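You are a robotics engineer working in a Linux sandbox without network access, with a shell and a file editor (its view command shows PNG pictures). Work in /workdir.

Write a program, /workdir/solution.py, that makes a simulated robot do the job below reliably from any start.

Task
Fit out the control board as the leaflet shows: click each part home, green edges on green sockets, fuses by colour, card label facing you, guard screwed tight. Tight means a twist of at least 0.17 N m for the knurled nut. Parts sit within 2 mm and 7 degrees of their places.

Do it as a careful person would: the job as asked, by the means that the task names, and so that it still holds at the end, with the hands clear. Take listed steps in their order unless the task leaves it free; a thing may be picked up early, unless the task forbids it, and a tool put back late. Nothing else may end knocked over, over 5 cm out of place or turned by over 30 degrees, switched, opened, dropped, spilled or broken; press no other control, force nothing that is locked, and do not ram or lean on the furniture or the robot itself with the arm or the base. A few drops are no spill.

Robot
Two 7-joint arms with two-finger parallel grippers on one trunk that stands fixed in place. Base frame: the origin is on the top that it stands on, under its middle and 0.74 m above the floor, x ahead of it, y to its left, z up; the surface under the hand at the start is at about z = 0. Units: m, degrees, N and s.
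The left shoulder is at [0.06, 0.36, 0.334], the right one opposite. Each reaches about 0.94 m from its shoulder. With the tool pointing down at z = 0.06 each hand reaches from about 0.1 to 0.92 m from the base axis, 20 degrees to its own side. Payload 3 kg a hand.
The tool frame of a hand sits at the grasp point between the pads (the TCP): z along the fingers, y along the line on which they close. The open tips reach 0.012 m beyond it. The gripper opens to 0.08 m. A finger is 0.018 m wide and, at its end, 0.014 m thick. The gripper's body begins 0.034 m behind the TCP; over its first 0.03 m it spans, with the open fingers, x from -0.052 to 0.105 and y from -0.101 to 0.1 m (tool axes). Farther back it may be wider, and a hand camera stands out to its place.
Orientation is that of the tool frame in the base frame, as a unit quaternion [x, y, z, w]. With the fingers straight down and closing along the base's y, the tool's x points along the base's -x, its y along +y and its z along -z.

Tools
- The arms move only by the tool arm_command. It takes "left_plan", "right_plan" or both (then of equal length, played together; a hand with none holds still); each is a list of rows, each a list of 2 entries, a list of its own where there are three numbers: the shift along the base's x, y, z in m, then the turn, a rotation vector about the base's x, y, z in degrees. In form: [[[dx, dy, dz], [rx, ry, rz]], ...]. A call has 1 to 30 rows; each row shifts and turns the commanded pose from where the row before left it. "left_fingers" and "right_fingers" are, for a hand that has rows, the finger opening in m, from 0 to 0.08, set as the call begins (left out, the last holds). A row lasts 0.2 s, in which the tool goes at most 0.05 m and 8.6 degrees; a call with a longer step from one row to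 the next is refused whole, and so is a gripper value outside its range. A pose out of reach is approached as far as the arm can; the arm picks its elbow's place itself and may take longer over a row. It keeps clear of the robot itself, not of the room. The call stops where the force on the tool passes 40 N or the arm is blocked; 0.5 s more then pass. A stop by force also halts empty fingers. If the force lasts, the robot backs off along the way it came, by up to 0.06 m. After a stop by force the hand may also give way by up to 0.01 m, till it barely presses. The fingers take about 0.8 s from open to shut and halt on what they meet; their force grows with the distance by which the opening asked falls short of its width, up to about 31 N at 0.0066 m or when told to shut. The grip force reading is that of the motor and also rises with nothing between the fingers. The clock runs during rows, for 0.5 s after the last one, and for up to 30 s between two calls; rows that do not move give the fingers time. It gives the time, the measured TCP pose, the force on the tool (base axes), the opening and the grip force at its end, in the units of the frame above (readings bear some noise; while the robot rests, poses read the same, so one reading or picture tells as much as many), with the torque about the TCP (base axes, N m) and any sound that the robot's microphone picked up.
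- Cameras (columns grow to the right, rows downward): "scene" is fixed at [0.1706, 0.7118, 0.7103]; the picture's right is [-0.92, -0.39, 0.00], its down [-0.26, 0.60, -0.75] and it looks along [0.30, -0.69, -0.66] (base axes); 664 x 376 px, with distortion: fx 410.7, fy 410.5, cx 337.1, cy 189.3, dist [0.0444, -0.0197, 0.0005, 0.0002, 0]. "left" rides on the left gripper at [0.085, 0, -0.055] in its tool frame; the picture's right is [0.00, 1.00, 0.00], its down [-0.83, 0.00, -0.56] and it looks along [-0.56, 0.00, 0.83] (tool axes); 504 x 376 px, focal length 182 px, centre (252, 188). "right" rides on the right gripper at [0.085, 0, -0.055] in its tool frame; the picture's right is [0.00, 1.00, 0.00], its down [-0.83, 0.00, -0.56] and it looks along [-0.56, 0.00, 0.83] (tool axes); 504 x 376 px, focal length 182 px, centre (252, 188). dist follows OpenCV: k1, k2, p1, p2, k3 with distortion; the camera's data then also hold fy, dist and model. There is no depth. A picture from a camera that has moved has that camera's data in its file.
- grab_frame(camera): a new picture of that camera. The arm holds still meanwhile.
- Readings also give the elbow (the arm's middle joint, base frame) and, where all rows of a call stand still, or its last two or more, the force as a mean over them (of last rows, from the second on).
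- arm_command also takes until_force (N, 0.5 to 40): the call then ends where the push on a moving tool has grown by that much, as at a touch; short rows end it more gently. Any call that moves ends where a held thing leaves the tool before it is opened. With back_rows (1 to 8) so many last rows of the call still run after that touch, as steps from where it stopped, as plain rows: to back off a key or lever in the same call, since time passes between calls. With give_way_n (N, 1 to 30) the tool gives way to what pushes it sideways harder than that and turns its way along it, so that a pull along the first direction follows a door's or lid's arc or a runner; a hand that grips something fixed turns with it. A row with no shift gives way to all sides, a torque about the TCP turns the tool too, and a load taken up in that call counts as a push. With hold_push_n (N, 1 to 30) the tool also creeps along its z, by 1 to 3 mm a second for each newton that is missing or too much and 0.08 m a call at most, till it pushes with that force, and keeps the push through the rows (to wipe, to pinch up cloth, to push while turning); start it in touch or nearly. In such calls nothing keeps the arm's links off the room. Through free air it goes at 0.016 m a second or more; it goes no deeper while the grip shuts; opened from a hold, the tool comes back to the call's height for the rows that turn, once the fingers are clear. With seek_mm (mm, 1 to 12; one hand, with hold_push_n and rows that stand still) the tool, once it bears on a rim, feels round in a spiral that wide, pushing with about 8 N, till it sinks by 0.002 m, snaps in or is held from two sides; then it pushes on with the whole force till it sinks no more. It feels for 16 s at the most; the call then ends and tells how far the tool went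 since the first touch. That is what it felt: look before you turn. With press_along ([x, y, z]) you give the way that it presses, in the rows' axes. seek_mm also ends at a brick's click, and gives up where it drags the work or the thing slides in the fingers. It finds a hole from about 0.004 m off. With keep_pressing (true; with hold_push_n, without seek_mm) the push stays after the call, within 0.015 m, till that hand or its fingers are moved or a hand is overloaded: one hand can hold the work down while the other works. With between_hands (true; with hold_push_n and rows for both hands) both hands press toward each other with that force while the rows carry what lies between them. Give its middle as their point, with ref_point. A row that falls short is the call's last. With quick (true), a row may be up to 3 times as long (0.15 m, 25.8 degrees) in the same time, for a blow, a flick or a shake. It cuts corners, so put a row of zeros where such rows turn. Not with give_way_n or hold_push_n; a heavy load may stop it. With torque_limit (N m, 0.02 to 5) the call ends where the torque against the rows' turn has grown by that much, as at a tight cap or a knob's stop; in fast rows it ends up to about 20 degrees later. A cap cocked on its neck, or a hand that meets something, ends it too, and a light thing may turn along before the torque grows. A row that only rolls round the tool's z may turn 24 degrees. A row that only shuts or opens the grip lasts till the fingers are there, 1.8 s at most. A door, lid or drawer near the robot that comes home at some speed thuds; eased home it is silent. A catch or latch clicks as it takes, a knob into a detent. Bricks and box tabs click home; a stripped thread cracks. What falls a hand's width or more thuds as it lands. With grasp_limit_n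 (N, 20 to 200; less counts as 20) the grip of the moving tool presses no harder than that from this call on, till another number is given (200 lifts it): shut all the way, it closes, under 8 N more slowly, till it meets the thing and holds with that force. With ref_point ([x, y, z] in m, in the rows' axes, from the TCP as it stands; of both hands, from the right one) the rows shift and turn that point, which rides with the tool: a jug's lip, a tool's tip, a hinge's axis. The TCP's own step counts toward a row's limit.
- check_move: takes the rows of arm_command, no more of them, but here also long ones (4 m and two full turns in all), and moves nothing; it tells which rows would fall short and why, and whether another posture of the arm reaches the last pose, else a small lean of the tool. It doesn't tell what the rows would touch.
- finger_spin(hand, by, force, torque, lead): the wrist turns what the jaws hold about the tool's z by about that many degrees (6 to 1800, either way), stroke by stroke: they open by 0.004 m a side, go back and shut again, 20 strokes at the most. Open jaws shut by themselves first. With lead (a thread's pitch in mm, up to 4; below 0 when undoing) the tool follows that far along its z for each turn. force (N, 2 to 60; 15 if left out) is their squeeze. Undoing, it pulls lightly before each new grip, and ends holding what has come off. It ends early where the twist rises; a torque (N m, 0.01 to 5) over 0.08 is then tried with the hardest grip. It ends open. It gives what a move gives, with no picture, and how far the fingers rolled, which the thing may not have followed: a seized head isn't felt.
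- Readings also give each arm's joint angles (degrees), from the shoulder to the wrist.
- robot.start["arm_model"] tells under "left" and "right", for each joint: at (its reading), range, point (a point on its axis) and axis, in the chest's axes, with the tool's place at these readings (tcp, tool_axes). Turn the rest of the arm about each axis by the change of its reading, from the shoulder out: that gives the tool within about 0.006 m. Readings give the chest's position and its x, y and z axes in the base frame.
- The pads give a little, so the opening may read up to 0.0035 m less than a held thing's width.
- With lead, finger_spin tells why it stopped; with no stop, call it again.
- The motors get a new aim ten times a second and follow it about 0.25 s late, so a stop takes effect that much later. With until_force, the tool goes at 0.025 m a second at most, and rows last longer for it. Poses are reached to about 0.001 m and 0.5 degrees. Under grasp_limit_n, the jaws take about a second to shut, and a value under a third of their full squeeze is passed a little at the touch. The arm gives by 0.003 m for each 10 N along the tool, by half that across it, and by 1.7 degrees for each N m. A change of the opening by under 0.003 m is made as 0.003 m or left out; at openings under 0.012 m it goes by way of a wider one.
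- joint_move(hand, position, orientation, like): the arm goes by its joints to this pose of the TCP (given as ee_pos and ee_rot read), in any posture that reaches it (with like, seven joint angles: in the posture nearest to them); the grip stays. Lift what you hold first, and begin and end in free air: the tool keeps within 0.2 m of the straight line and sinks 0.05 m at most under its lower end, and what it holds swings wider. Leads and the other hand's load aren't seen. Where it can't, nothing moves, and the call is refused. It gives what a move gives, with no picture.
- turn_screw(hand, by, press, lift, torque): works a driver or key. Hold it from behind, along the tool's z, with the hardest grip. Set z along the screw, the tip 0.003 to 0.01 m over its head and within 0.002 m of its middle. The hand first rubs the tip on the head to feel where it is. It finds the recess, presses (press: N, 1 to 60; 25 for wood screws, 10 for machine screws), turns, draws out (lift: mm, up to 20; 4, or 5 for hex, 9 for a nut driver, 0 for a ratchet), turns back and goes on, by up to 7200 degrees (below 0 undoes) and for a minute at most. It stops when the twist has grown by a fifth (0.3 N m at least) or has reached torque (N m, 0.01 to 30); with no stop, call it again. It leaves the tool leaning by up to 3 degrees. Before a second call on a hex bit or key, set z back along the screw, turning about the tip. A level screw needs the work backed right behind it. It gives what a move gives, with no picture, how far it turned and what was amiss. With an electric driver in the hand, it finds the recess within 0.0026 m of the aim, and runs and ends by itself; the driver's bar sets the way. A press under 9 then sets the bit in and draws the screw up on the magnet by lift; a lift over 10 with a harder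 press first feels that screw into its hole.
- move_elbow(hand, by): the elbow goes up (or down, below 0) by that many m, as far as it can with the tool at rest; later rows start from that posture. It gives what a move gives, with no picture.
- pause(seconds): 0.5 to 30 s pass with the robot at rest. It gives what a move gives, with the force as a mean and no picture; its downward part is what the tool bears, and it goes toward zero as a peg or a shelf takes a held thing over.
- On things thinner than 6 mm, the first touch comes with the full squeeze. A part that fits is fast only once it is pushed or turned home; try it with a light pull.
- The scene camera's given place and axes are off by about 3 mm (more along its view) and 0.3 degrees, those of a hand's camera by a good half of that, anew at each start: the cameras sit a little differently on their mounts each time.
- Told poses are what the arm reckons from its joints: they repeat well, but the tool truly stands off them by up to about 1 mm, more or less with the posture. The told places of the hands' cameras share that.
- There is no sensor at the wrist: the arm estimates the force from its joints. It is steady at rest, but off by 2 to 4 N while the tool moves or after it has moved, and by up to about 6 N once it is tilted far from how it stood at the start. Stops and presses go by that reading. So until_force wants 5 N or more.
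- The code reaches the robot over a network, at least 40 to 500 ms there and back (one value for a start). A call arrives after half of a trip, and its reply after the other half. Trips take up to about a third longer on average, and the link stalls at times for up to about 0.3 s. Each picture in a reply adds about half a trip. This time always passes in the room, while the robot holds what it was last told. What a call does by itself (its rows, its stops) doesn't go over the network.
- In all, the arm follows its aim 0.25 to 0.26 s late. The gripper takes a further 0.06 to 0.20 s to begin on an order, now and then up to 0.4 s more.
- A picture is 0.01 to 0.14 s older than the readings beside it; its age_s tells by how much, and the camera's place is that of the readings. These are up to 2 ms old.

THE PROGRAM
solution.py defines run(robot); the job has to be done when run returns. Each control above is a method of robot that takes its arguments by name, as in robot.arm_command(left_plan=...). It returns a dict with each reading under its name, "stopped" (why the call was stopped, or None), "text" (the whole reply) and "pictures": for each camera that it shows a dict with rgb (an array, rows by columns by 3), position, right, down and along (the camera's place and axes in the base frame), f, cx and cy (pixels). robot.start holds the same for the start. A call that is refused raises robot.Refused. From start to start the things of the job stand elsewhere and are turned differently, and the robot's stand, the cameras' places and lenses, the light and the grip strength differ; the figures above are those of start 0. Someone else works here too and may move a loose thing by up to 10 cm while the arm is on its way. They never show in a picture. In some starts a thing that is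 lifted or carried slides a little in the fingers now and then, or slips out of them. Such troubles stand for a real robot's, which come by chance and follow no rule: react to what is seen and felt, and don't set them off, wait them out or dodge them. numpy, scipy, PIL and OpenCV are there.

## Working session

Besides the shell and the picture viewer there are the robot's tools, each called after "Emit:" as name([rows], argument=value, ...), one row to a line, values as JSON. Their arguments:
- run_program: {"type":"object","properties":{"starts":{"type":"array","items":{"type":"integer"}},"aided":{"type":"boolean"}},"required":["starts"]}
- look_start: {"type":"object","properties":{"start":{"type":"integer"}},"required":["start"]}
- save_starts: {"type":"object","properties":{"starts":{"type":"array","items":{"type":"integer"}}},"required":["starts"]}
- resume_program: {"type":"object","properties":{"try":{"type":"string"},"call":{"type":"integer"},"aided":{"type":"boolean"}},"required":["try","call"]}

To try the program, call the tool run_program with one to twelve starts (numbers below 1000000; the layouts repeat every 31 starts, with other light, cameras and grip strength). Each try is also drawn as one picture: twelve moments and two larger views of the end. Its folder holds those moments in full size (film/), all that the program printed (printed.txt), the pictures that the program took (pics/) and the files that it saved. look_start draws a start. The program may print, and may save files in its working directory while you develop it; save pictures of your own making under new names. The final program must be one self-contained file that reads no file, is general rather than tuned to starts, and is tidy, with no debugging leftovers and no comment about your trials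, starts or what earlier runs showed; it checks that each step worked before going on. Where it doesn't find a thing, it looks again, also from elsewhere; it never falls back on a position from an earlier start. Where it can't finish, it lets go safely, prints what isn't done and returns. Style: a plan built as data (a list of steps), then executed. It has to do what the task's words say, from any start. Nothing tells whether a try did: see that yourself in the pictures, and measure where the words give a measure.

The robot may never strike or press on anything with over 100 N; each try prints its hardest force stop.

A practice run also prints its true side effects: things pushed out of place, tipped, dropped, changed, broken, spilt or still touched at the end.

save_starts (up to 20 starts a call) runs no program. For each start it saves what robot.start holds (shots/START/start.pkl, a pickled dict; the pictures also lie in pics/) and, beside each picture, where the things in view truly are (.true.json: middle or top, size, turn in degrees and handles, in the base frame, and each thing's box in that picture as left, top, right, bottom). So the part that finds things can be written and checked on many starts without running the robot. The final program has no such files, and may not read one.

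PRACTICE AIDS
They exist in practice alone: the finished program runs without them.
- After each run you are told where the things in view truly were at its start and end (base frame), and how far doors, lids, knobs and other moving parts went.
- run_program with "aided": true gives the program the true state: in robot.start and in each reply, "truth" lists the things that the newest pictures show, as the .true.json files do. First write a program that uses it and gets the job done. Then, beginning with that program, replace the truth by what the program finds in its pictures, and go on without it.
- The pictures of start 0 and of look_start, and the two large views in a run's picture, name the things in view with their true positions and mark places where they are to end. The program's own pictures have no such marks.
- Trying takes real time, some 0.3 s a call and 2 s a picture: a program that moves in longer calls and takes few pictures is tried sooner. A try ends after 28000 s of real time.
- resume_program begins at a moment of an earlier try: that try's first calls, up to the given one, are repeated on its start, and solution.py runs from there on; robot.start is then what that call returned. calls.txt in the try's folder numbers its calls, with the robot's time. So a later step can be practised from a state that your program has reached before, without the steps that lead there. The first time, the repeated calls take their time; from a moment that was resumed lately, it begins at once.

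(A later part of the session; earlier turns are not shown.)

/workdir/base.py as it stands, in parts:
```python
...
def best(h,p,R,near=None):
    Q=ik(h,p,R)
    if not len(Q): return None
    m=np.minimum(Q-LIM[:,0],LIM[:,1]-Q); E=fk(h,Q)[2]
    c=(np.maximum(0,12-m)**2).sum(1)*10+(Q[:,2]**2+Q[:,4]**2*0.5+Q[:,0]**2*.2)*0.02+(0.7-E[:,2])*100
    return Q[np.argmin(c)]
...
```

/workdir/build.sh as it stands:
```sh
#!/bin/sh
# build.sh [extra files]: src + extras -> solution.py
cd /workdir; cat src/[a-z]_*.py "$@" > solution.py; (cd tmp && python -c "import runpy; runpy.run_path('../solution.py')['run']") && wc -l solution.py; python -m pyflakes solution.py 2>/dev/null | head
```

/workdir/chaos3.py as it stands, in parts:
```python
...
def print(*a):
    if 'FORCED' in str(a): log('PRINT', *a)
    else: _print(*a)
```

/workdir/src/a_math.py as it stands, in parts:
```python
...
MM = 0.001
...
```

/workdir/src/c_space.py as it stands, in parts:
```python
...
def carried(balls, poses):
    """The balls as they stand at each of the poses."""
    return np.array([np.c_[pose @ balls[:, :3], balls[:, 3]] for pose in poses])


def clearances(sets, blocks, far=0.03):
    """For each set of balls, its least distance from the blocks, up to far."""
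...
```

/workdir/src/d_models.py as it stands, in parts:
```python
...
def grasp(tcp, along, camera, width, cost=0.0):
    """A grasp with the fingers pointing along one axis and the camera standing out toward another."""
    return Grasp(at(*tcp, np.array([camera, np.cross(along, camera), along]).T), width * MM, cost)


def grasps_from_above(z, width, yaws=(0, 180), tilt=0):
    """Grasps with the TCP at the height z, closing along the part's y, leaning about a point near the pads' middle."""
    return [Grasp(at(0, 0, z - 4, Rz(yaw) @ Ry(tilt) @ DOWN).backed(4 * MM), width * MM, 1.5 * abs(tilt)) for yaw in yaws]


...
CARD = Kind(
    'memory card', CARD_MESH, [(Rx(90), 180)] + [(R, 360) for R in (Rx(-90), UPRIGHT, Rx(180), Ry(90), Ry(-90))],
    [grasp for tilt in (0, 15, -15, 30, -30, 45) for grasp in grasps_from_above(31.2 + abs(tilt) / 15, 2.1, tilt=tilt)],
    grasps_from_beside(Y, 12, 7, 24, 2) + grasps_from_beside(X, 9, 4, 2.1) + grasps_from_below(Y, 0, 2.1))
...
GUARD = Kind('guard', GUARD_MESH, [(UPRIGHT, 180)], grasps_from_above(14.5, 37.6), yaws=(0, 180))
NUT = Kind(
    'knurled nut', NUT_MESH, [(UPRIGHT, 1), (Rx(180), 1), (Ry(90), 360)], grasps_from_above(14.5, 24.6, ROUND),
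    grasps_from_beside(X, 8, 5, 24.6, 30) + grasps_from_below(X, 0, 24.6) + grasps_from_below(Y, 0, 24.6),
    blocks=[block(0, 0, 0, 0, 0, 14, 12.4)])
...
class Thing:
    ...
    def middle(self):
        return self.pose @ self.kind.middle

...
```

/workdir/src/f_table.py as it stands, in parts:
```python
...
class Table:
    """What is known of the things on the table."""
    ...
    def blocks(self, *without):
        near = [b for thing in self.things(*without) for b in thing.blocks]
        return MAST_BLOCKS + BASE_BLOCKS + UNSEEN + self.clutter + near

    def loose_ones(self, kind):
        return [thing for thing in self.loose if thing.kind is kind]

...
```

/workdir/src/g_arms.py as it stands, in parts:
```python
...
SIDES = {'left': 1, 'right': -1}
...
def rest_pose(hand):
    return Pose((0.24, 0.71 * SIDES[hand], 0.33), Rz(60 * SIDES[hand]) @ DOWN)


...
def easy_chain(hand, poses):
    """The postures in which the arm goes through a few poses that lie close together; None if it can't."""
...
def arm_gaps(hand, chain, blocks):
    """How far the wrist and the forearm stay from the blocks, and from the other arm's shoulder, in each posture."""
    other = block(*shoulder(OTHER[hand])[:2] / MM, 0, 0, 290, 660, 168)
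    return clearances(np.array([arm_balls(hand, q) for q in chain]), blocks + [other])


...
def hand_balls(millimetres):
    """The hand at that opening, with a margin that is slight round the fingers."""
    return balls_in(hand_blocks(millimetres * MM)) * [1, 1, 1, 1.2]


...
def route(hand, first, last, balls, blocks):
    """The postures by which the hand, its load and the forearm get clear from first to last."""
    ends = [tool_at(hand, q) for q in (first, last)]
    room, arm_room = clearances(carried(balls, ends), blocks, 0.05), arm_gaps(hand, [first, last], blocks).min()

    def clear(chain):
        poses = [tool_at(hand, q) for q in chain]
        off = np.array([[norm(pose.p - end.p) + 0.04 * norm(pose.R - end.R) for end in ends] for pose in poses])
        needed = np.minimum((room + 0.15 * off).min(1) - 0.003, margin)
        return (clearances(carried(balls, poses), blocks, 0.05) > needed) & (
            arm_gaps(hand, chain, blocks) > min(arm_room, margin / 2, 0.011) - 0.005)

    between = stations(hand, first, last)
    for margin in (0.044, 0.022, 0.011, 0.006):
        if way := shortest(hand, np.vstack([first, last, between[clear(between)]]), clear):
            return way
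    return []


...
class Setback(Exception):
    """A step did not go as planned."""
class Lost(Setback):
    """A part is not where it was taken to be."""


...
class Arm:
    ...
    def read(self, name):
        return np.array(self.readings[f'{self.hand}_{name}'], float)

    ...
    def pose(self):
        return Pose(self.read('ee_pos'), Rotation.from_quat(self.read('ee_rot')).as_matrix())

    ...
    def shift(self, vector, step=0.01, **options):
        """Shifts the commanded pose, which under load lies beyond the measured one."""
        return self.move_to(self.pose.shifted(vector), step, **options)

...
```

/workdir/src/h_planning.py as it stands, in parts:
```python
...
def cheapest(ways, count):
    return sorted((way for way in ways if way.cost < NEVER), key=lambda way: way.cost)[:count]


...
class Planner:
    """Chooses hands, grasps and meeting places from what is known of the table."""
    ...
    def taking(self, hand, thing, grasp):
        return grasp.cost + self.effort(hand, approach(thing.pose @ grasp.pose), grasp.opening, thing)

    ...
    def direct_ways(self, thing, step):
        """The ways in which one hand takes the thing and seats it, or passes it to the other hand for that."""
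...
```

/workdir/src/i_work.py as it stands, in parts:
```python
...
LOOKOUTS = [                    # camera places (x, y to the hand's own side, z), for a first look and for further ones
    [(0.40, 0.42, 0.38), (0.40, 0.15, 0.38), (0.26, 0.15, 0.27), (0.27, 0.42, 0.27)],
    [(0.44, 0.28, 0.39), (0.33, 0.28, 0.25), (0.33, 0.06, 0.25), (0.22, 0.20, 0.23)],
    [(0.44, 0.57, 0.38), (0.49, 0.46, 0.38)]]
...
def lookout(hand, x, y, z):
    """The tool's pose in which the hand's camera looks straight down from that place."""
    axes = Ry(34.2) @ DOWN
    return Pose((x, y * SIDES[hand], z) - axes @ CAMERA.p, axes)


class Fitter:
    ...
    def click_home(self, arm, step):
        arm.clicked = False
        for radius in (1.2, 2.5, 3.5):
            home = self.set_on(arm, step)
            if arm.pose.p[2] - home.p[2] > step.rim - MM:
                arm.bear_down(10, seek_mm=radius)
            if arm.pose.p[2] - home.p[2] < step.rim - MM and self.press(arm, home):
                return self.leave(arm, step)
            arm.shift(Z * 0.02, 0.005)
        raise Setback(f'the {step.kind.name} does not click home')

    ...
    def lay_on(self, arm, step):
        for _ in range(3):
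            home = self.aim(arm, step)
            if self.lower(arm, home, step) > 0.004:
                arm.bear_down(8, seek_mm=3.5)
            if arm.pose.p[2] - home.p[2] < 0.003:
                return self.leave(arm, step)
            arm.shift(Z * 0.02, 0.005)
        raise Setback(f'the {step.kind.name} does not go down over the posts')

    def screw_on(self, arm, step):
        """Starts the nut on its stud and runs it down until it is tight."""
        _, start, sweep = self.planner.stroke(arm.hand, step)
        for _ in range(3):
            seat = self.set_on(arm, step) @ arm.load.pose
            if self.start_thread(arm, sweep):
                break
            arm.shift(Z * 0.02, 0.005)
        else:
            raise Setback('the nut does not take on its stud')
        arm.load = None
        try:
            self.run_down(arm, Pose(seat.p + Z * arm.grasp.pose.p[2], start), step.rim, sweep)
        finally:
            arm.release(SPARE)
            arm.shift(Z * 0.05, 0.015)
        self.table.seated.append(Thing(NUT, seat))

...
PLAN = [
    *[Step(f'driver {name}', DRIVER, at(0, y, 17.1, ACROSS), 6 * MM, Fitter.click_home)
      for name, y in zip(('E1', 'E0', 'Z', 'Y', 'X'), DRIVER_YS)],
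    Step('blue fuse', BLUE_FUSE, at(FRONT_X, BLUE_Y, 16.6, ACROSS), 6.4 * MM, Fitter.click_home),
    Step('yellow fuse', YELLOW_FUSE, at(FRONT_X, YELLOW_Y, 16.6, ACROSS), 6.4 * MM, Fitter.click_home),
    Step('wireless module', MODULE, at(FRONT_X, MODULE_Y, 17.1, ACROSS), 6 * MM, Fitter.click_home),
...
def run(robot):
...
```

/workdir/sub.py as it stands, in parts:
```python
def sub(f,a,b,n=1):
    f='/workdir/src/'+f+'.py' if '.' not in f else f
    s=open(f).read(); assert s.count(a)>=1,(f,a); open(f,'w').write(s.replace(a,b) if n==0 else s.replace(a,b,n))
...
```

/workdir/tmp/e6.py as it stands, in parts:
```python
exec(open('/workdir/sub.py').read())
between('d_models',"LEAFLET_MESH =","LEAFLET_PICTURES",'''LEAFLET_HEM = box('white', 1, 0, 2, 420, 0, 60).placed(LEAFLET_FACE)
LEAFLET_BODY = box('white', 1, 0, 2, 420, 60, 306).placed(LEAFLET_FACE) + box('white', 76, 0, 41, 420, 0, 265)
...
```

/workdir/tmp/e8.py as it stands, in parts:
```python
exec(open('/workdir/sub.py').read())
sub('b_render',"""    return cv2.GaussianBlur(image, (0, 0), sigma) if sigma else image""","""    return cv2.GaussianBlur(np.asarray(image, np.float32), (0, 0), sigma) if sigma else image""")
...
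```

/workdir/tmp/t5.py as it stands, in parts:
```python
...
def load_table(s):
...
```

View /workdir/tmp/m.png

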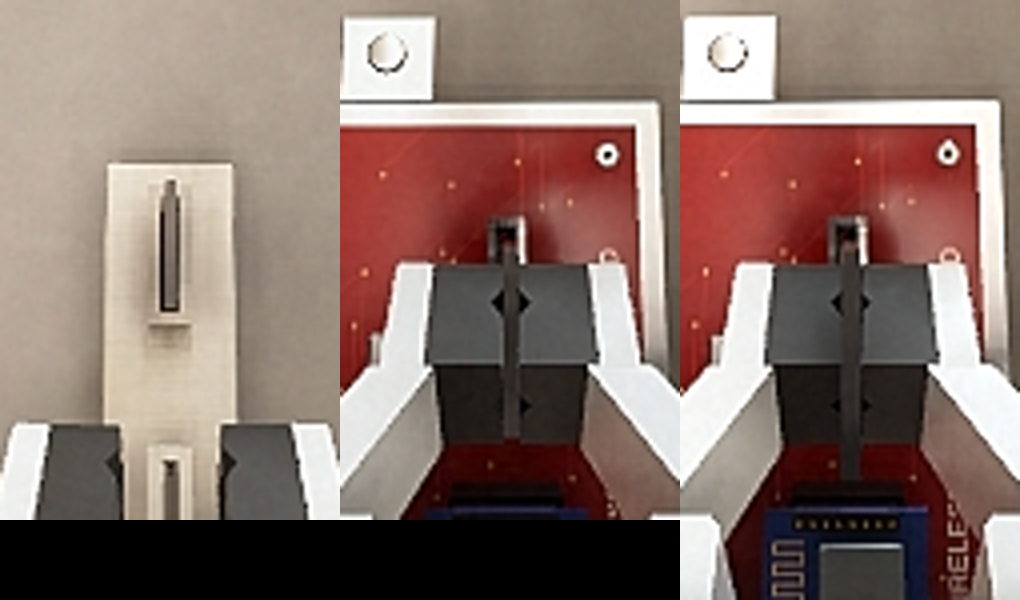

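```bash
cd /workdir; cat > tmp/w2.py <<'E'
import glob,re
for f in sorted(glob.glob('/workdir/runs/0[34]*/log.txt')):
    t=open(f).read(); m=re.search(r'carry_out memory card(.*?)(carry_out guard|$)',t,re.S)
    if not m: continue
    s=m.group(1); run=f.split('/')[-2]
    a=re.findall(r'aim = \[([^\]]*)\](\S+ \S+)',s); l=re.findall(r'  load (\[.*)',s); g=re.findall(r'op 0.00[0-3]\d* (\S+)',s); h=re.findall(r'aim (left|right)',s)
    if a: print(run[:3],run[9:],int(run[9:])%31,h[0][0],a[0][1],'grip',g[1] if len(g)>1 else g,'aims',len(a),l[:2],len(re.findall('PRINT',s)),len(re.findall('FORCED',s)))
E
python tmp/w2.py | sort -k3,3n | awk '{print}' | sed -E "s/[][']//g" | cut -c1-120
```

```text
030 124 0 l y-90 l0,0 grip 23.7 aims 1 -0.4 -0.0 -0.7 sw-0.1 s0.71 0 0
039 248 0 l y-90 l0,-0 grip 37.7 aims 24 -0.6 0.1 -0.3 sw-0.3 s0.65, -0.5 0.0 -0.1 sw1.0 s0.52 9 0
041 279 0 l y-90 l-0,0 grip 39.6 aims 2 -0.3 0.1 1.0 sw0.1 s0.73, -0.0 0.1 0.6 sw0.0 s0.72 0 0
031 156 1 l y-90 l16,0 grip 25.8 aims 1 -0.7 -0.0 0.6 sw-0.6 s0.62 0 0
041 280 1 l y-90 l16,-0 grip 29.9 aims 1 -0.8 -0.1 0.0 sw-0.7 s0.52 0 0
039 250 2 l y-90 l-15,0 grip 27.1 aims 1 -0.9 0.1 -1.1 sw0.2 s0.73 9 0
030 127 3 r y90 l-45,0 grip 31.4 aims 1 2.7 -0.1 2.6 sw0.3 s0.20 0 0
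041 282 3 r y90 l-45,0 grip 24.3 aims 1 0.1 0.1 0.1 sw0.1 s0.18 0 0
034 190 4 l y90 l-15,-0 grip 26.7 aims 1 -0.5 -0.0 0.2 sw0.2 s0.20 0 0
035 221 4 l y90 l-15,0 grip 37.2 aims 1 -0.7 0.0 -1.2 sw-0.2 s0.38 0 0
035 222 5 r y90 l-45,-0 grip 31.4 aims 1 2.1 -0.2 2.8 sw0.2 s0.23 0 0
041 284 5 r y90 l-45,-0 grip 23.5 aims 2 2.1 -0.1 2.8 sw0.4 s0.38, 0.6 -0.2 0.3 sw0.8 s0.31 0 0
030 130 6 r y90 l-15,-0 grip 29.2 aims 1 0.9 0.0 1.1 sw0.0 s0.52 0 0
039 254 6 r y90 l-15,0 grip 29.4 aims 1 1.1 0.0 0.3 sw0.2 s0.42 9 0
031 162 7 r y90 l-30,0 grip 24.4 aims 1 0.5 -0.0 1.5 sw-0.1 s0.31 0 0
031 163 8 r y90 l-45,0 grip 34.6 aims 1 0.6 0.0 -0.1 sw0.5 s0.47 0 0
042 287 8 r y90 l-45,-0 grip 30.9 aims 1 0.0 0.0 0.0 sw0.0 s1.00 0 0
035 226 9 r y90 l-45,-0 grip 25.2 aims 1 -0.3 0.1 0.2 sw0.4 s0.38 0 0
040 257 9 r y90 l-46,0 grip 28.2 aims 2 -0.4 0.0 0.1 sw-0.6 s0.24, -0.4 -0.6 -0.6 sw-0.1 s0.38 2 0
041 288 9 r y90 l-44,-0 grip 29.4 aims 2 2.9 0.1 2.9 sw1.1 s0.37, 2.0 -0.0 1.6 sw0.0 s0.35 0 0
030 134 10 l y-90 l0,-0 grip 31.1 aims 1 -0.5 0.1 -0.5 sw-0.3 s0.58 0 0
035 227 10 l y-90 l0,-0 grip 28.1 aims 1 -0.2 0.0 -0.3 sw-0.1 s0.77 0 0
042 289 10 l y-90 l0,0 grip 25.5 aims 1 -0.6 -0.0 -0.9 sw-0.3 s0.73 0 0
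031 166 11 r y90 l-45,-0 grip 24.4 aims 1 -0.1 0.1 -0.8 sw0.1 s0.25 0 0
035 228 11 r y90 l-44,0 grip 45.2 aims 1 0.2 0.1 0.0 sw0.6 s0.25 0 0
031 167 12 l y-90 l0,0 grip 33.2 aims 1 -1.9 -0.0 -1.2 sw-0.0 s0.72 0 0
034 199 13 r y90 l-30,-0 grip 26.5 aims 1 1.0 -0.1 0.9 sw0.2 s0.18 0 0
035 230 13 r y90 l-30,-0 grip 39.3 aims 1 0.0 0.0 0.0 sw0.0 s1.00 0 0
035 231 14 l y-90 l15,0 grip 30.2 aims 1 0.2 0.0 1.5 sw-0.2 s0.54 0 0
039 262 14 l y90 l0,-0 grip 34.3 aims 23 0.1 -0.0 -1.3 sw-0.4 s0.36, -0.6 0.3 -1.1 sw0.5 s0.37 9 0
040 262 14 l y-90 l15,-0 grip 33.4 aims 2 -0.4 0.2 -0.4 sw-0.2 s0.47, -0.2 -0.4 -1.5 sw-0.8 s0.28 3 0
042 293 14 l y-90 l15,0 grip 34.3 aims 1 -1.6 -0.0 -1.0 sw-0.1 s0.32 0 0
030 139 15 r y90 l-45,0 grip 31.0 aims 1 -0.3 0.1 -0.4 sw-0.0 s0.13 0 0
041 294 15 r y90 l-45,-0 grip 22.8 aims 1 -0.4 -0.1 -1.1 sw-0.0 s0.44 0 0
035 233 16 l y-90 l-30,-0 grip 31.1 aims 1 0.1 -0.0 1.1 sw-0.5 s0.81 0 0
031 172 17 l y-90 l-15,0 grip 27.8 aims 1 -1.1 0.1 -1.2 sw-0.1 s0.79 0 0
039 265 17 l y-90 l-15,0 grip 27.0 aims 1 -1.7 0.0 0.3 sw-0.3 s0.78 0 0
041 296 17 l y-90 l-15,-0 grip 35.6 aims 1 -1.1 -0.1 -0.0 sw-0.3 s0.78 0 0
030 142 18 r y90 l-45,0 grip 33.7 aims 1 1.0 -0.2 1.3 sw-0.1 s0.13 4 0
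040 266 18 r y90 l-45,0 grip 42.0 aims 2 0.9 -0.5 0.9 sw0.0 s0.43, -0.1 0.0 -1.8 sw0.4 s0.55 3 0
031 174 19 l y-90 l15,-0 grip 42.1 aims 1 0.0 0.1 -0.1 sw-0.3 s0.42 0 0
034 206 20 r y90 l-44,-0 grip 32.4 aims 1 2.1 0.1 1.6 sw1.3 s0.28 0 0
041 299 20 r y90 l-45,0 grip 26.1 aims 1 0.0 0.0 0.0 sw0.0 s1.00 0 0
034 207 21 l y-90 l0,-0 grip 34.7 aims 1 -0.7 0.1 -0.0 sw-0.3 s0.70 0 0
030 146 22 r y90 l-15,-0 grip 38.7 aims 1 0.8 0.1 -0.4 sw0.1 s0.53 0 0
035 239 22 r y90 l-30,-0 grip 35.3 aims 1 -0.5 -0.0 -0.7 sw-0.1 s0.15 0 0
039 270 22 r y90 l-30,-0 grip 34.8 aims 5 0.1 0.0 0.8 sw0.2 s0.22, -0.4 0.1 -0.3 sw-1.3 s0.36 3 0
040 270 22 r y90 l-30,-0 grip 35.0 aims 2 -0.2 -0.1 0.7 sw0.3 s0.22, -0.3 0.2 -0.9 sw-0.7 s0.31 1 0
041 301 22 r y90 l-30,0 grip 41.5 aims 1 -0.6 -0.1 0.0 sw-0.1 s0.14 0 0
031 178 23 r y90 l-45,0 grip 35.0 aims 1 -0.0 -0.1 -0.2 sw0.1 s0.19 0 0
034 210 24 l y-90 l0,0 grip 29.3 aims 1 0.0 0.0 0.3 sw-0.0 s0.69 0 0
040 272 24 l y-90 l1,0 grip 27.9 aims 1 1.1 -0.0 -0.9 sw0.7 s0.57, 0.0 -0.1 1.5 sw-0.7 s0.67 9 0
034 211 25 r y90 l-45,0 grip 41.2 aims 1 -0.1 0.0 0.0 sw0.1 s0.24 0 0
034 212 26 l y-90 l0,-0 grip 38.7 aims 1 0.6 0.0 0.3 sw-0.0 s0.67 0 0
035 243 26 l y-90 l0,-0 grip 25.9 aims 1 -0.2 -0.0 0.0 sw-0.1 s0.74 0 0
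041 305 26 l y-90 l0,0 grip 39.4 aims 1 -0.5 0.0 0.4 sw-0.1 s0.75 0 0
035 244 27 r y90 l-45,-0 grip 30.0 aims 1 0.5 -0.1 -0.1 sw0.4 s0.39 0 0
040 275 27 r y90 l-45,0 grip 36.9 aims 1 -0.2 -0.1 -0.1 sw-0.0 s0.25 9 0
034 214 28 l y-90 l0,-0 grip 24.9 aims 1 -0.3 0.0 -0.2 sw-0.1 s0.72 0 0
042 307 28 l y90 l0,0 grip 32.0 aims 1 0.8 -0.6 -1.9 sw0.9 s0.37, 0.0 -0.0 -0.7 sw0.3 s0.67 1 1
034 215 29 r y90 l-45,0 grip 22.6 aims 1 1.7 0.0 0.6 sw-0.1 s0.11 0 0
031 185 30 l y90 l-15,0 grip 27.0 aims 1 -1.4 0.1 -0.7 sw0.0 s0.27 0 0
034 216 30 l y90 l-15,0 grip 23.9 aims 1 1.7 -0.0 0.7 sw-0.1 s0.41 0 0
039 278 30 l y90 l-15,0 grip 29.5 aims 1 0.3 -0.0 -0.4 sw0.2 s0.26 0 0
041 309 30 l y-90 l-15,-0 grip 27.3 aims 1 0.2 -0.0 0.6 sw-0.0 s0.83 0 0
```

```bash
cd /workdir; cat tmp/scn.py; cat tmp/t6.py; ls tmp/*.pkl | head -80 | tr '\n' ' '
```

```text
exec(open('/workdir/tmp/t8.py').read().split("if __name__")[0])
KINDS={k.name:k for k in (DRIVER,BLUE_FUSE,YELLOW_FUSE,MODULE,CARD,GUARD,NUT,BOARD,RACK,LEAFLET)}
def desc(t): return f'{t.kind.name.split()[-1]}{(t.middle*1e3).round().astype(int)} up{t.pose.R[2].round(2)} s{t.share:.2f}'
def wd(w): return w and (round(w.cost),w.hand,desc(w.thing),'meet' if w.meeting else '','aside' if w.aside else '',w.grasp.spare,w.drag)
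def scene(run,n):
    g=f'/workdir/tmp/scene_{run}_{n}.pkl'; P=lambda t:t and (t.kind.name,t.pose.p,t.pose.R,t.share); U=lambda t:t and Thing(KINDS[t[0]],Pose(t[1],t[2]),t[3])
    if not os.path.exists(g):
        S=surveys(run); f=f'/workdir/tmp/board{run}.pkl'
        if not os.path.exists(f): b=replay(run,S[0])[0].board; pickle.dump((b.pose.p,b.pose.R),open(f,'wb'))
        s=min(S,key=lambda s:abs(s['n']-n)); tb,V=replay(run,s,Thing(BOARD,Pose(*pk(f))))
        pickle.dump((s['step'],[P(t) for t in (tb.leaflet,tb.board,tb.rack)],[P(t) for t in tb.loose],[P(t) for t in tb.seated],[(b.pose.p,b.pose.R,b.half,b.radius) for b in tb.clutter]),open(g,'wb'))
    step,big,loose,seated,cl=pk(g); tb=Table(); tb.leaflet,tb.board,tb.rack=map(U,big); tb.loose=list(map(U,loose)); tb.seated=list(map(U,seated)); tb.clutter=[Block(Pose(p,R),h,r) for p,R,h,r in cl]
    return tb,PLAN[step]
exec(open('/workdir/tmp/t5.py').read().split("if __name__")[0])
np.set_printoptions(precision=0)
def go(tb,st,hand,goal,then=(),opening=30,load=None,tag=''):
    other=st[OTHER[hand]]
    ob=placed(hand_blocks(0.03),tool_at(OTHER[hand],other))+[Block(Pose(b[:3]),np.array([0,0,0.05]),0.055) for b in arm_balls(OTHER[hand],other)]
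    ch=easy_chain(hand,[goal,*then])
    if ch is None: return ' NOCHAIN'+tag
    balls=hand_balls(opening)
    if load: balls=np.vstack([balls,balls_in(load.blocks)])
    t=time.time(); w=route(hand,st[hand],ch[0],balls,tb.blocks()+TABLE_TOP+ob); t=time.time()-t
    if not w: st[hand]=ch[0]; return f' NOROUTE{tag}({t:.1f})'
    d=abs(np.diff(np.vstack([st[hand],w]),axis=0)).max(1).sum(); st[hand]=ch[0]; T.append((t,len(w),d))
    return f' {tag}{len(w)}/{d:.0f}' if len(w)>3 or t>3 else ''
for s in map(int,sys.argv[1:]):
    tb=load_table(s); pl=Planner(tb); T=[]; o=f'{s}:'
    st={h:easy_chain(h,[rest_pose(h)])[0] for h in SIDES}
    for step in PLAN:
        for it in range(3):
            w=pl.best_way(step)
            if not w: o+=f' [{step.name} NONE]'; break
            h=w.hand; o+=f" {step.kind.name.split()[-1][:2]}{h[0].upper()}{'>' if w.meeting else '~' if w.aside else ''}{w.cost:.0f}"
            o+=go(tb,st,OTHER[h],rest_pose(OTHER[h]),tag='r')
            hover,*on=approach(w.thing.pose@w.grasp.pose)
            o+=go(tb,st,h,hover,on,round((w.grasp.width+SPARE)/MM),tag='t')
            tb.loose.remove(w.thing); st[h]=easy_chain(h,[hover,*on])[-1]
            load=Thing(step.kind,w.grasp.pose.inverse()); g=w.grasp
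            if w.aside:
                tool=w.aside@g.pose; o+=go(tb,st,h,tool.backed(HOVER).raised(LIFT),[tool.raised(LIFT),tool],round(g.width/MM),load,'p'); tb.loose.append(Thing(step.kind,step.kind.settled(w.aside))); continue
            if w.meeting:
                o+=go(tb,st,h,w.meeting@g.pose,[(w.meeting@g.pose).backed(HOVER)],round(g.width/MM),load,'o')
                g=w.second; tool=w.meeting@g.pose; o+=go(tb,st,OTHER[h],tool.backed(0.045),[tool],round((g.width+SPARE)/MM),None,'m')
                st[OTHER[h]]=easy_chain(OTHER[h],[tool.backed(0.045),tool])[-1]; st[h]=easy_chain(h,[w.meeting@w.grasp.pose,(w.meeting@w.grasp.pose).backed(HOVER)])[-1]
                o+=go(tb,st,h,rest_pose(h),tag='R'); h=OTHER[h]; load=Thing(step.kind,g.pose.inverse())
            e,seat=pl.seating(h,load.pose,g.width,step); home=tb.board.pose@seat@load.pose.inverse()
            o+=go(tb,st,h,home.raised(step.rim+0.02),[home],round(g.width/MM),load,'s')
            st[h]=easy_chain(h,[home.raised(0.05)])[0]
            break
        tb.seated.append(Thing(step.kind,tb.board.pose@step.seat))
    T=np.array(T); print(o,'| t max %.1f mean %.2f, legs %.1f, deg %.0f'%(T[:,0].max(),*T.mean(0)),flush=True)
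tmp/PB.pkl tmp/PB2.pkl tmp/board025_start35.pkl tmp/board025_start45.pkl tmp/board025_start47.pkl tmp/board025_start60.pkl tmp/board025_start61.pkl tmp/board027_start78.pkl tmp/board029_start102.pkl tmp/board029_start109.pkl tmp/board029_start95.pkl tmp/board029_start98.pkl tmp/board030_start125.pkl tmp/board030_start142.pkl tmp/board031_start159.pkl tmp/board031_start168.pkl tmp/board031_start169.pkl tmp/board031_start185.pkl tmp/board034_start190.pkl tmp/board034_start200.pkl tmp/board034_start212.pkl tmp/board034_start213.pkl tmp/board034_start216.pkl tmp/board035_start231.pkl tmp/board035_start239.pkl tmp/board039_start249.pkl tmp/board039_start250.pkl tmp/board039_start251.pkl tmp/board039_start254.pkl tmp/board039_start255.pkl tmp/board039_start256.pkl tmp/board039_start260.pkl tmp/board040_start248.pkl tmp/board040_start250.pkl tmp/board040_start252.pkl tmp/board040_start253.pkl tmp/board040_start254.pkl tmp/board040_start257.pkl tmp/board040_start262.pkl tmp/board040_start263.pkl tmp/board040_start266.pkl tmp/board040_start270.pkl tmp/board040_start272.pkl tmp/board040_start275.pkl tmp/board041_start292.pkl tmp/board041_start301.pkl tmp/e0.pkl tmp/e1.pkl tmp/fallen.pkl tmp/leaf0.pkl tmp/leaf1.pkl tmp/leaf10.pkl tmp/leaf11.pkl tmp/leaf12.pkl tmp/leaf13.pkl tmp/leaf14.pkl tmp/leaf15.pkl tmp/leaf16.pkl tmp/leaf17.pkl tmp/leaf18.pkl tmp/leaf19.pkl tmp/leaf2.pkl tmp/leaf20.pkl tmp/leaf21.pkl tmp/leaf22.pkl tmp/leaf23.pkl tmp/leaf24.pkl tmp/leaf25.pkl tmp/leaf26.pkl tmp/leaf27.pkl tmp/leaf28.pkl tmp/leaf29.pkl tmp/leaf3.pkl tmp/leaf30.pkl tmp/leaf4.pkl tmp/leaf5.pkl tmp/leaf6.pkl tmp/leaf7.pkl tmp/leaf8.pkl tmp/leaf9.pkl 
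```

```bash
cd /workdir; cat tmp/t5.py | head -12; cat > tmp/w3.py <<'E'
exec(open('/workdir/tmp/t5.py').read().split("if __name__")[0])
for s in range(31):
    tb=load_table(s); pl=Planner(tb); step=PLAN[8]
    tb.loose=[t for t in tb.loose if t.kind in (CARD,NUT,GUARD)]; tb.seated=[Thing(st.kind,tb.board.pose@st.seat) for st in PLAN[:8]]
    c=tb.loose_ones(CARD)[0]; W=cheapest(pl.direct_ways(c,step),30); best={}
    for w in W:
        t=round(np.degrees(np.arccos(-w.grasp.pose.R[2,2]))); best.setdefault(t,w)
    print(s,(c.middle[:2]*1e3).round(),(tb.board.pose.p[:2]*1e3).round(),' '.join(f"{t}:{w.hand[0]}{w.cost:.0f}(t{pl.taking(w.hand,c,w.grasp):.0f})" for t,w in sorted(best.items())))
E
./py tmp/w3.py
```

```text
exec(open('/workdir/dev.py').read())
K={k.name:k for k in (DRIVER,BLUE_FUSE,YELLOW_FUSE,MODULE,CARD,GUARD,NUT,BOARD,RACK,LEAFLET)}
def load_table(s):
    d=pk(f'/workdir/tmp/tb{s}.pkl'); tb=Table(); tb.clutter=[Block(Pose(p,R),h,r) for p,R,h,r in d['clutter']]
    for n,p,R in d['things']:
        t=Thing(K[n],Pose(p,R))
        if t.kind is BOARD: tb.board=t
        elif t.kind is RACK: tb.rack=t
        elif t.kind is LEAFLET: tb.leaflet=t
        else: tb.loose.append(t)
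    return tb
if __name__=='__main__':
0 [ 246. -168.] [344.  90.] 0:l72(t11) 15:l203(t77) 30:r110(t61) 45:r128(t82)
1 [128. -62.] [345. 141.] 15:l280(t233) 30:r762(t624)
2 [ 277. -321.] [344.  -9.] 15:l231(t125) 30:l255(t116) 45:r229(t184)
3 [ 230. -264.] [343.  39.] 15:l310(t194) 30:l280(t139) 45:r203(t158)
4 [  77. -151.] [243.  90.] 15:l242(t90)
5 [ 152. -239.] [344.  -9.] 0:r1354(t1256) 15:r845(t757) 45:r206(t162)
6 [133.  19.] [344. 191.] 15:r87(t36) 30:r109(t58) 45:r167(t112)
7 [ 231. -185.] [294. 141.] 0:l202(t74) 15:l236(t75) 30:r155(t105) 45:r175(t80)
8 [ 261. -245.] [343.  90.] 0:l270(t209) 15:l186(t58) 30:l282(t144) 45:r133(t88)
9 [ 224. -187.] [343.  90.] 0:l204(t144) 15:l201(t76) 30:r157(t108) 45:r123(t78)
10 [ 337. -222.] [344.  90.] 0:l75(t14) 15:l89(t41) 30:l115(t66) 45:r136(t90)
11 [ 162. -221.] [293.  40.] 15:r755(t707) 30:l311(t151) 45:r209(t164)
12 [ 242. -175.] [344.  90.] 0:l74(t13) 15:l202(t76) 30:r110(t61) 45:r126(t80)
13 [ 206. -118.] [343. 191.] 0:l160(t13) 15:r185(t135) 30:r104(t53) 45:r122(t74)
14 [ 262. -180.] [344. 140.] 0:l88(t15) 15:l88(t40) 30:l111(t63) 45:r136(t89)
15 [ 227. -259.] [344. -10.] 15:l244(t138) 45:r157(t113)
16 [ 156. -267.] [294.  40.] 15:r1089(t1026) 30:l612(t377) 45:r807(t762)
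17 [  96. -188.] [293.  40.] 15:l345(t217) 30:l501(t340)
18 [ 104. -183.] [344. -10.] 15:l251(t145) 30:r265(t217) 45:r124(t80)
19 [150. -63.] [343. 191.] 0:l171(t24) 15:l82(t34) 30:r493(t358) 45:r800(t622)
20 [ 250. -271.] [344. -10.] 15:l147(t42) 30:l237(t99) 45:r120(t76)
21 [ 139. -100.] [345.  90.] 0:l79(t18) 15:r192(t143) 30:r809(t669) 45:r1009(t839)
22 [ 258. -141.] [344. 191.] 0:l157(t11) 15:r115(t64) 30:r109(t58) 45:r127(t78)
23 [ 235. -201.] [344.  90.] 0:l219(t159) 15:l204(t72) 30:r237(t188) 45:r132(t87)
24 [ 312. -262.] [343. -10.] 0:l59(t13) 15:l88(t39) 30:l259(t120) 45:r240(t85)
25 [ 102. -223.] [344. -10.] 15:r876(t788) 45:r204(t159)
26 [ 138. -116.] [344.  41.] 0:l68(t16) 15:l217(t101) 30:r163(t114)
27 [ 248. -280.] [344. -10.] 15:l253(t148) 30:l367(t228) 45:r202(t158)
28 [ 239. -135.] [343. 141.] 0:l85(t11) 15:r181(t132) 30:r108(t58) 45:r126(t80)
29 [ 264. -263.] [345. -10.] 0:l312(t266) 15:l157(t51) 30:r265(t217) 45:r126(t82)
30 [ 152. -151.] [344.  90.] 0:l298(t237) 15:l208(t82) 30:r395(t346)
```

```bash
cd /workdir; cp -r src src_bak_043; cat sub.py; cat > tmp/e1.py <<'E'
exec(open('/workdir/sub.py').read())
sub('d_models',"width * MM, 1.5 * abs(tilt)) for yaw in yaws]","width * MM, 0.12 * tilt ** 2) for yaw in yaws]")
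sub('g_arms',"""    room, arm_room = clearances(carried(balls, ends), blocks, 0.05), arm_gaps(hand, [first, last], blocks).min()
""","""    room, arm_room = clearances(carried(balls, ends), blocks, 0.05), arm_gaps(hand, [first, last], blocks)
    if min(room[1], arm_room[1]) < -0.01:
        return []
""")
sub('g_arms',"min(arm_room, margin / 2, 0.011)","min(*arm_room, margin / 2, 0.011)")
sub('g_arms','''get clear from first to last."""''','''get clear from first to last; none if they can't."""''')
sub('g_arms','"""A part is not where it was taken to be."""','"""A part is not where or how it was taken to be."""')
sub('i_work',"""            arm.shift(Z * 0.02, 0.005)
        raise Setback(f'the {step.kind.name} does not click home')""","""            arm.shift(Z * (step.rim + 0.015), 0.005)
        raise Lost(f'the {step.kind.name} does not click home')""")
sub('i_work',"raise Setback(f'the {step.kind.name} does not go down","raise Lost(f'the {step.kind.name} does not go down")
sub('i_work',"raise Setback('the nut does not take","raise Lost('the nut does not take")
E
python tmp/e1.py; cat > tmp/w4.py <<'E'
exec(open('/workdir/tmp/t5.py').read().split("if __name__")[0])
for s in [None]+list(range(31)):
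    tb=load_table(s) if s is not None else Table(); o=[]
    for h in SIDES:
      for g,name in [(lookout(h,*pl),pl) for pl in itertools.chain(*LOOKOUTS)]+[(rest_pose(h),'rest')]:
        q=easy_chain(h,[g])[0]; a=arm_gaps(h,[q],tb.blocks())[0]; b=clearances(carried(hand_balls(80),[g]),tb.blocks())[0]
        if min(a,b)<0.004: o.append(f'{h[0]}{name} a{a*1e3:.0f} h{b*1e3:.0f}')
    if o: print(s,tb.leaflet and tb.leaflet.pose.p[:2],tb.board and tb.board.pose.p[:1],o)
E
./py tmp/w4.py
```

```text
def sub(f,a,b,n=1):
    f='/workdir/src/'+f+'.py' if '.' not in f else f
    s=open(f).read(); assert s.count(a)>=1,(f,a); open(f,'w').write(s.replace(a,b) if n==0 else s.replace(a,b,n))
def between(f,a,b,new):
    f='/workdir/src/'+f+'.py' if '.' not in f else f
    s=open(f).read(); i=s.index(a); j=s.index(b,i) if b else len(s); open(f,'w').write(s[:i]+new+s[j:])
None None None ['l(0.22, 0.2, 0.23) a30 h2', 'l(0.49, 0.46, 0.38) a-34 h20', 'r(0.22, 0.2, 0.23) a30 h2', 'r(0.44, 0.57, 0.38) a16 h-4', 'r(0.49, 0.46, 0.38) a-34 h20']
0 [0.608 0.189] [0.344] ['r(0.44, 0.57, 0.38) a30 h-4']
1 [0.598 0.065] [0.345] ['r(0.44, 0.57, 0.38) a30 h-4']
2 [0.638 0.057] [0.344] ['r(0.44, 0.57, 0.38) a30 h-4']
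3 [ 0.629 -0.021] [0.343] ['r(0.44, 0.57, 0.38) a30 h-4']
4 [0.525 0.192] [0.243] ['l(0.44, 0.28, 0.39) a1 h30', 'l(0.44, 0.57, 0.38) a1 h30', 'l(0.49, 0.46, 0.38) a-49 h9', 'r(0.44, 0.28, 0.39) a1 h30', 'r(0.44, 0.57, 0.38) a1 h-4', 'r(0.49, 0.46, 0.38) a-49 h9']
5 [ 0.583 -0.029] [0.344] ['r(0.44, 0.57, 0.38) a30 h-4']
6 [0.598 0.2  ] [0.344] ['r(0.44, 0.57, 0.38) a30 h-4']
7 [0.558 0.099] [0.294] ['l(0.49, 0.46, 0.38) a-16 h30', 'r(0.44, 0.57, 0.38) a30 h-4', 'r(0.49, 0.46, 0.38) a-16 h30']
8 [0.631 0.095] [0.343] ['r(0.44, 0.57, 0.38) a30 h-4']
9 [0.629 0.091] [0.343] ['r(0.44, 0.57, 0.38) a30 h-4']
10 [0.631 0.11 ] [0.344] ['r(0.44, 0.57, 0.38) a30 h-4']
11 [0.575 0.024] [0.293] ['l(0.49, 0.46, 0.38) a1 h30', 'r(0.44, 0.57, 0.38) a30 h-4', 'r(0.49, 0.46, 0.38) a1 h30']
12 [0.598 0.121] [0.344] ['r(0.44, 0.57, 0.38) a30 h-4']
13 [0.602 0.151] [0.343] ['r(0.44, 0.57, 0.38) a30 h-4']
14 [0.546 0.155] [0.344] ['l(0.49, 0.46, 0.38) a-28 h30', 'r(0.44, 0.57, 0.38) a22 h-4', 'r(0.49, 0.46, 0.38) a-28 h30']
15 [0.633 0.08 ] [0.344] ['r(0.44, 0.57, 0.38) a30 h-4']
16 [ 0.562 -0.055] [0.294] ['l(0.49, 0.46, 0.38) a-12 h30', 'r(0.44, 0.57, 0.38) a30 h-4', 'r(0.49, 0.46, 0.38) a-12 h30']
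17 [0.583 0.095] [0.293] ['r(0.44, 0.57, 0.38) a30 h-4']
18 [ 0.606 -0.048] [0.344] ['r(0.44, 0.57, 0.38) a30 h-4']
19 [0.625 0.185] [0.343] ['r(0.44, 0.57, 0.38) a30 h-4']
20 [ 0.573 -0.141] [0.344] ['l(0.49, 0.46, 0.38) a-1 h30', 'r(0.44, 0.57, 0.38) a30 h-4', 'r(0.49, 0.46, 0.38) a-1 h30']
21 [0.637 0.159] [0.345] ['r(0.44, 0.57, 0.38) a30 h-4']
22 [0.631 0.286] [0.344] ['r(0.44, 0.57, 0.38) a30 h-4']
23 [0.604 0.215] [0.344] ['r(0.44, 0.57, 0.38) a30 h-4']
24 [ 0.61  -0.044] [0.343] ['r(0.44, 0.57, 0.38) a30 h-4']
25 [ 0.646 -0.048] [0.344] ['r(0.44, 0.57, 0.38) a30 h-4']
26 [0.623 0.009] [0.344] ['r(0.44, 0.57, 0.38) a30 h-4']
27 [0.636 0.009] [0.344] ['r(0.44, 0.57, 0.38) a30 h-4']
28 [0.642 0.174] [0.343] ['r(0.44, 0.57, 0.38) a30 h-4']
29 [0.636 0.02 ] [0.345] ['r(0.44, 0.57, 0.38) a30 h-4']
30 [ 0.608 -0.044] [0.344] ['r(0.44, 0.57, 0.38) a30 h-4']
```

```bash
cd /workdir; ./build.sh hook.py
```

```text
2374 solution.py
```

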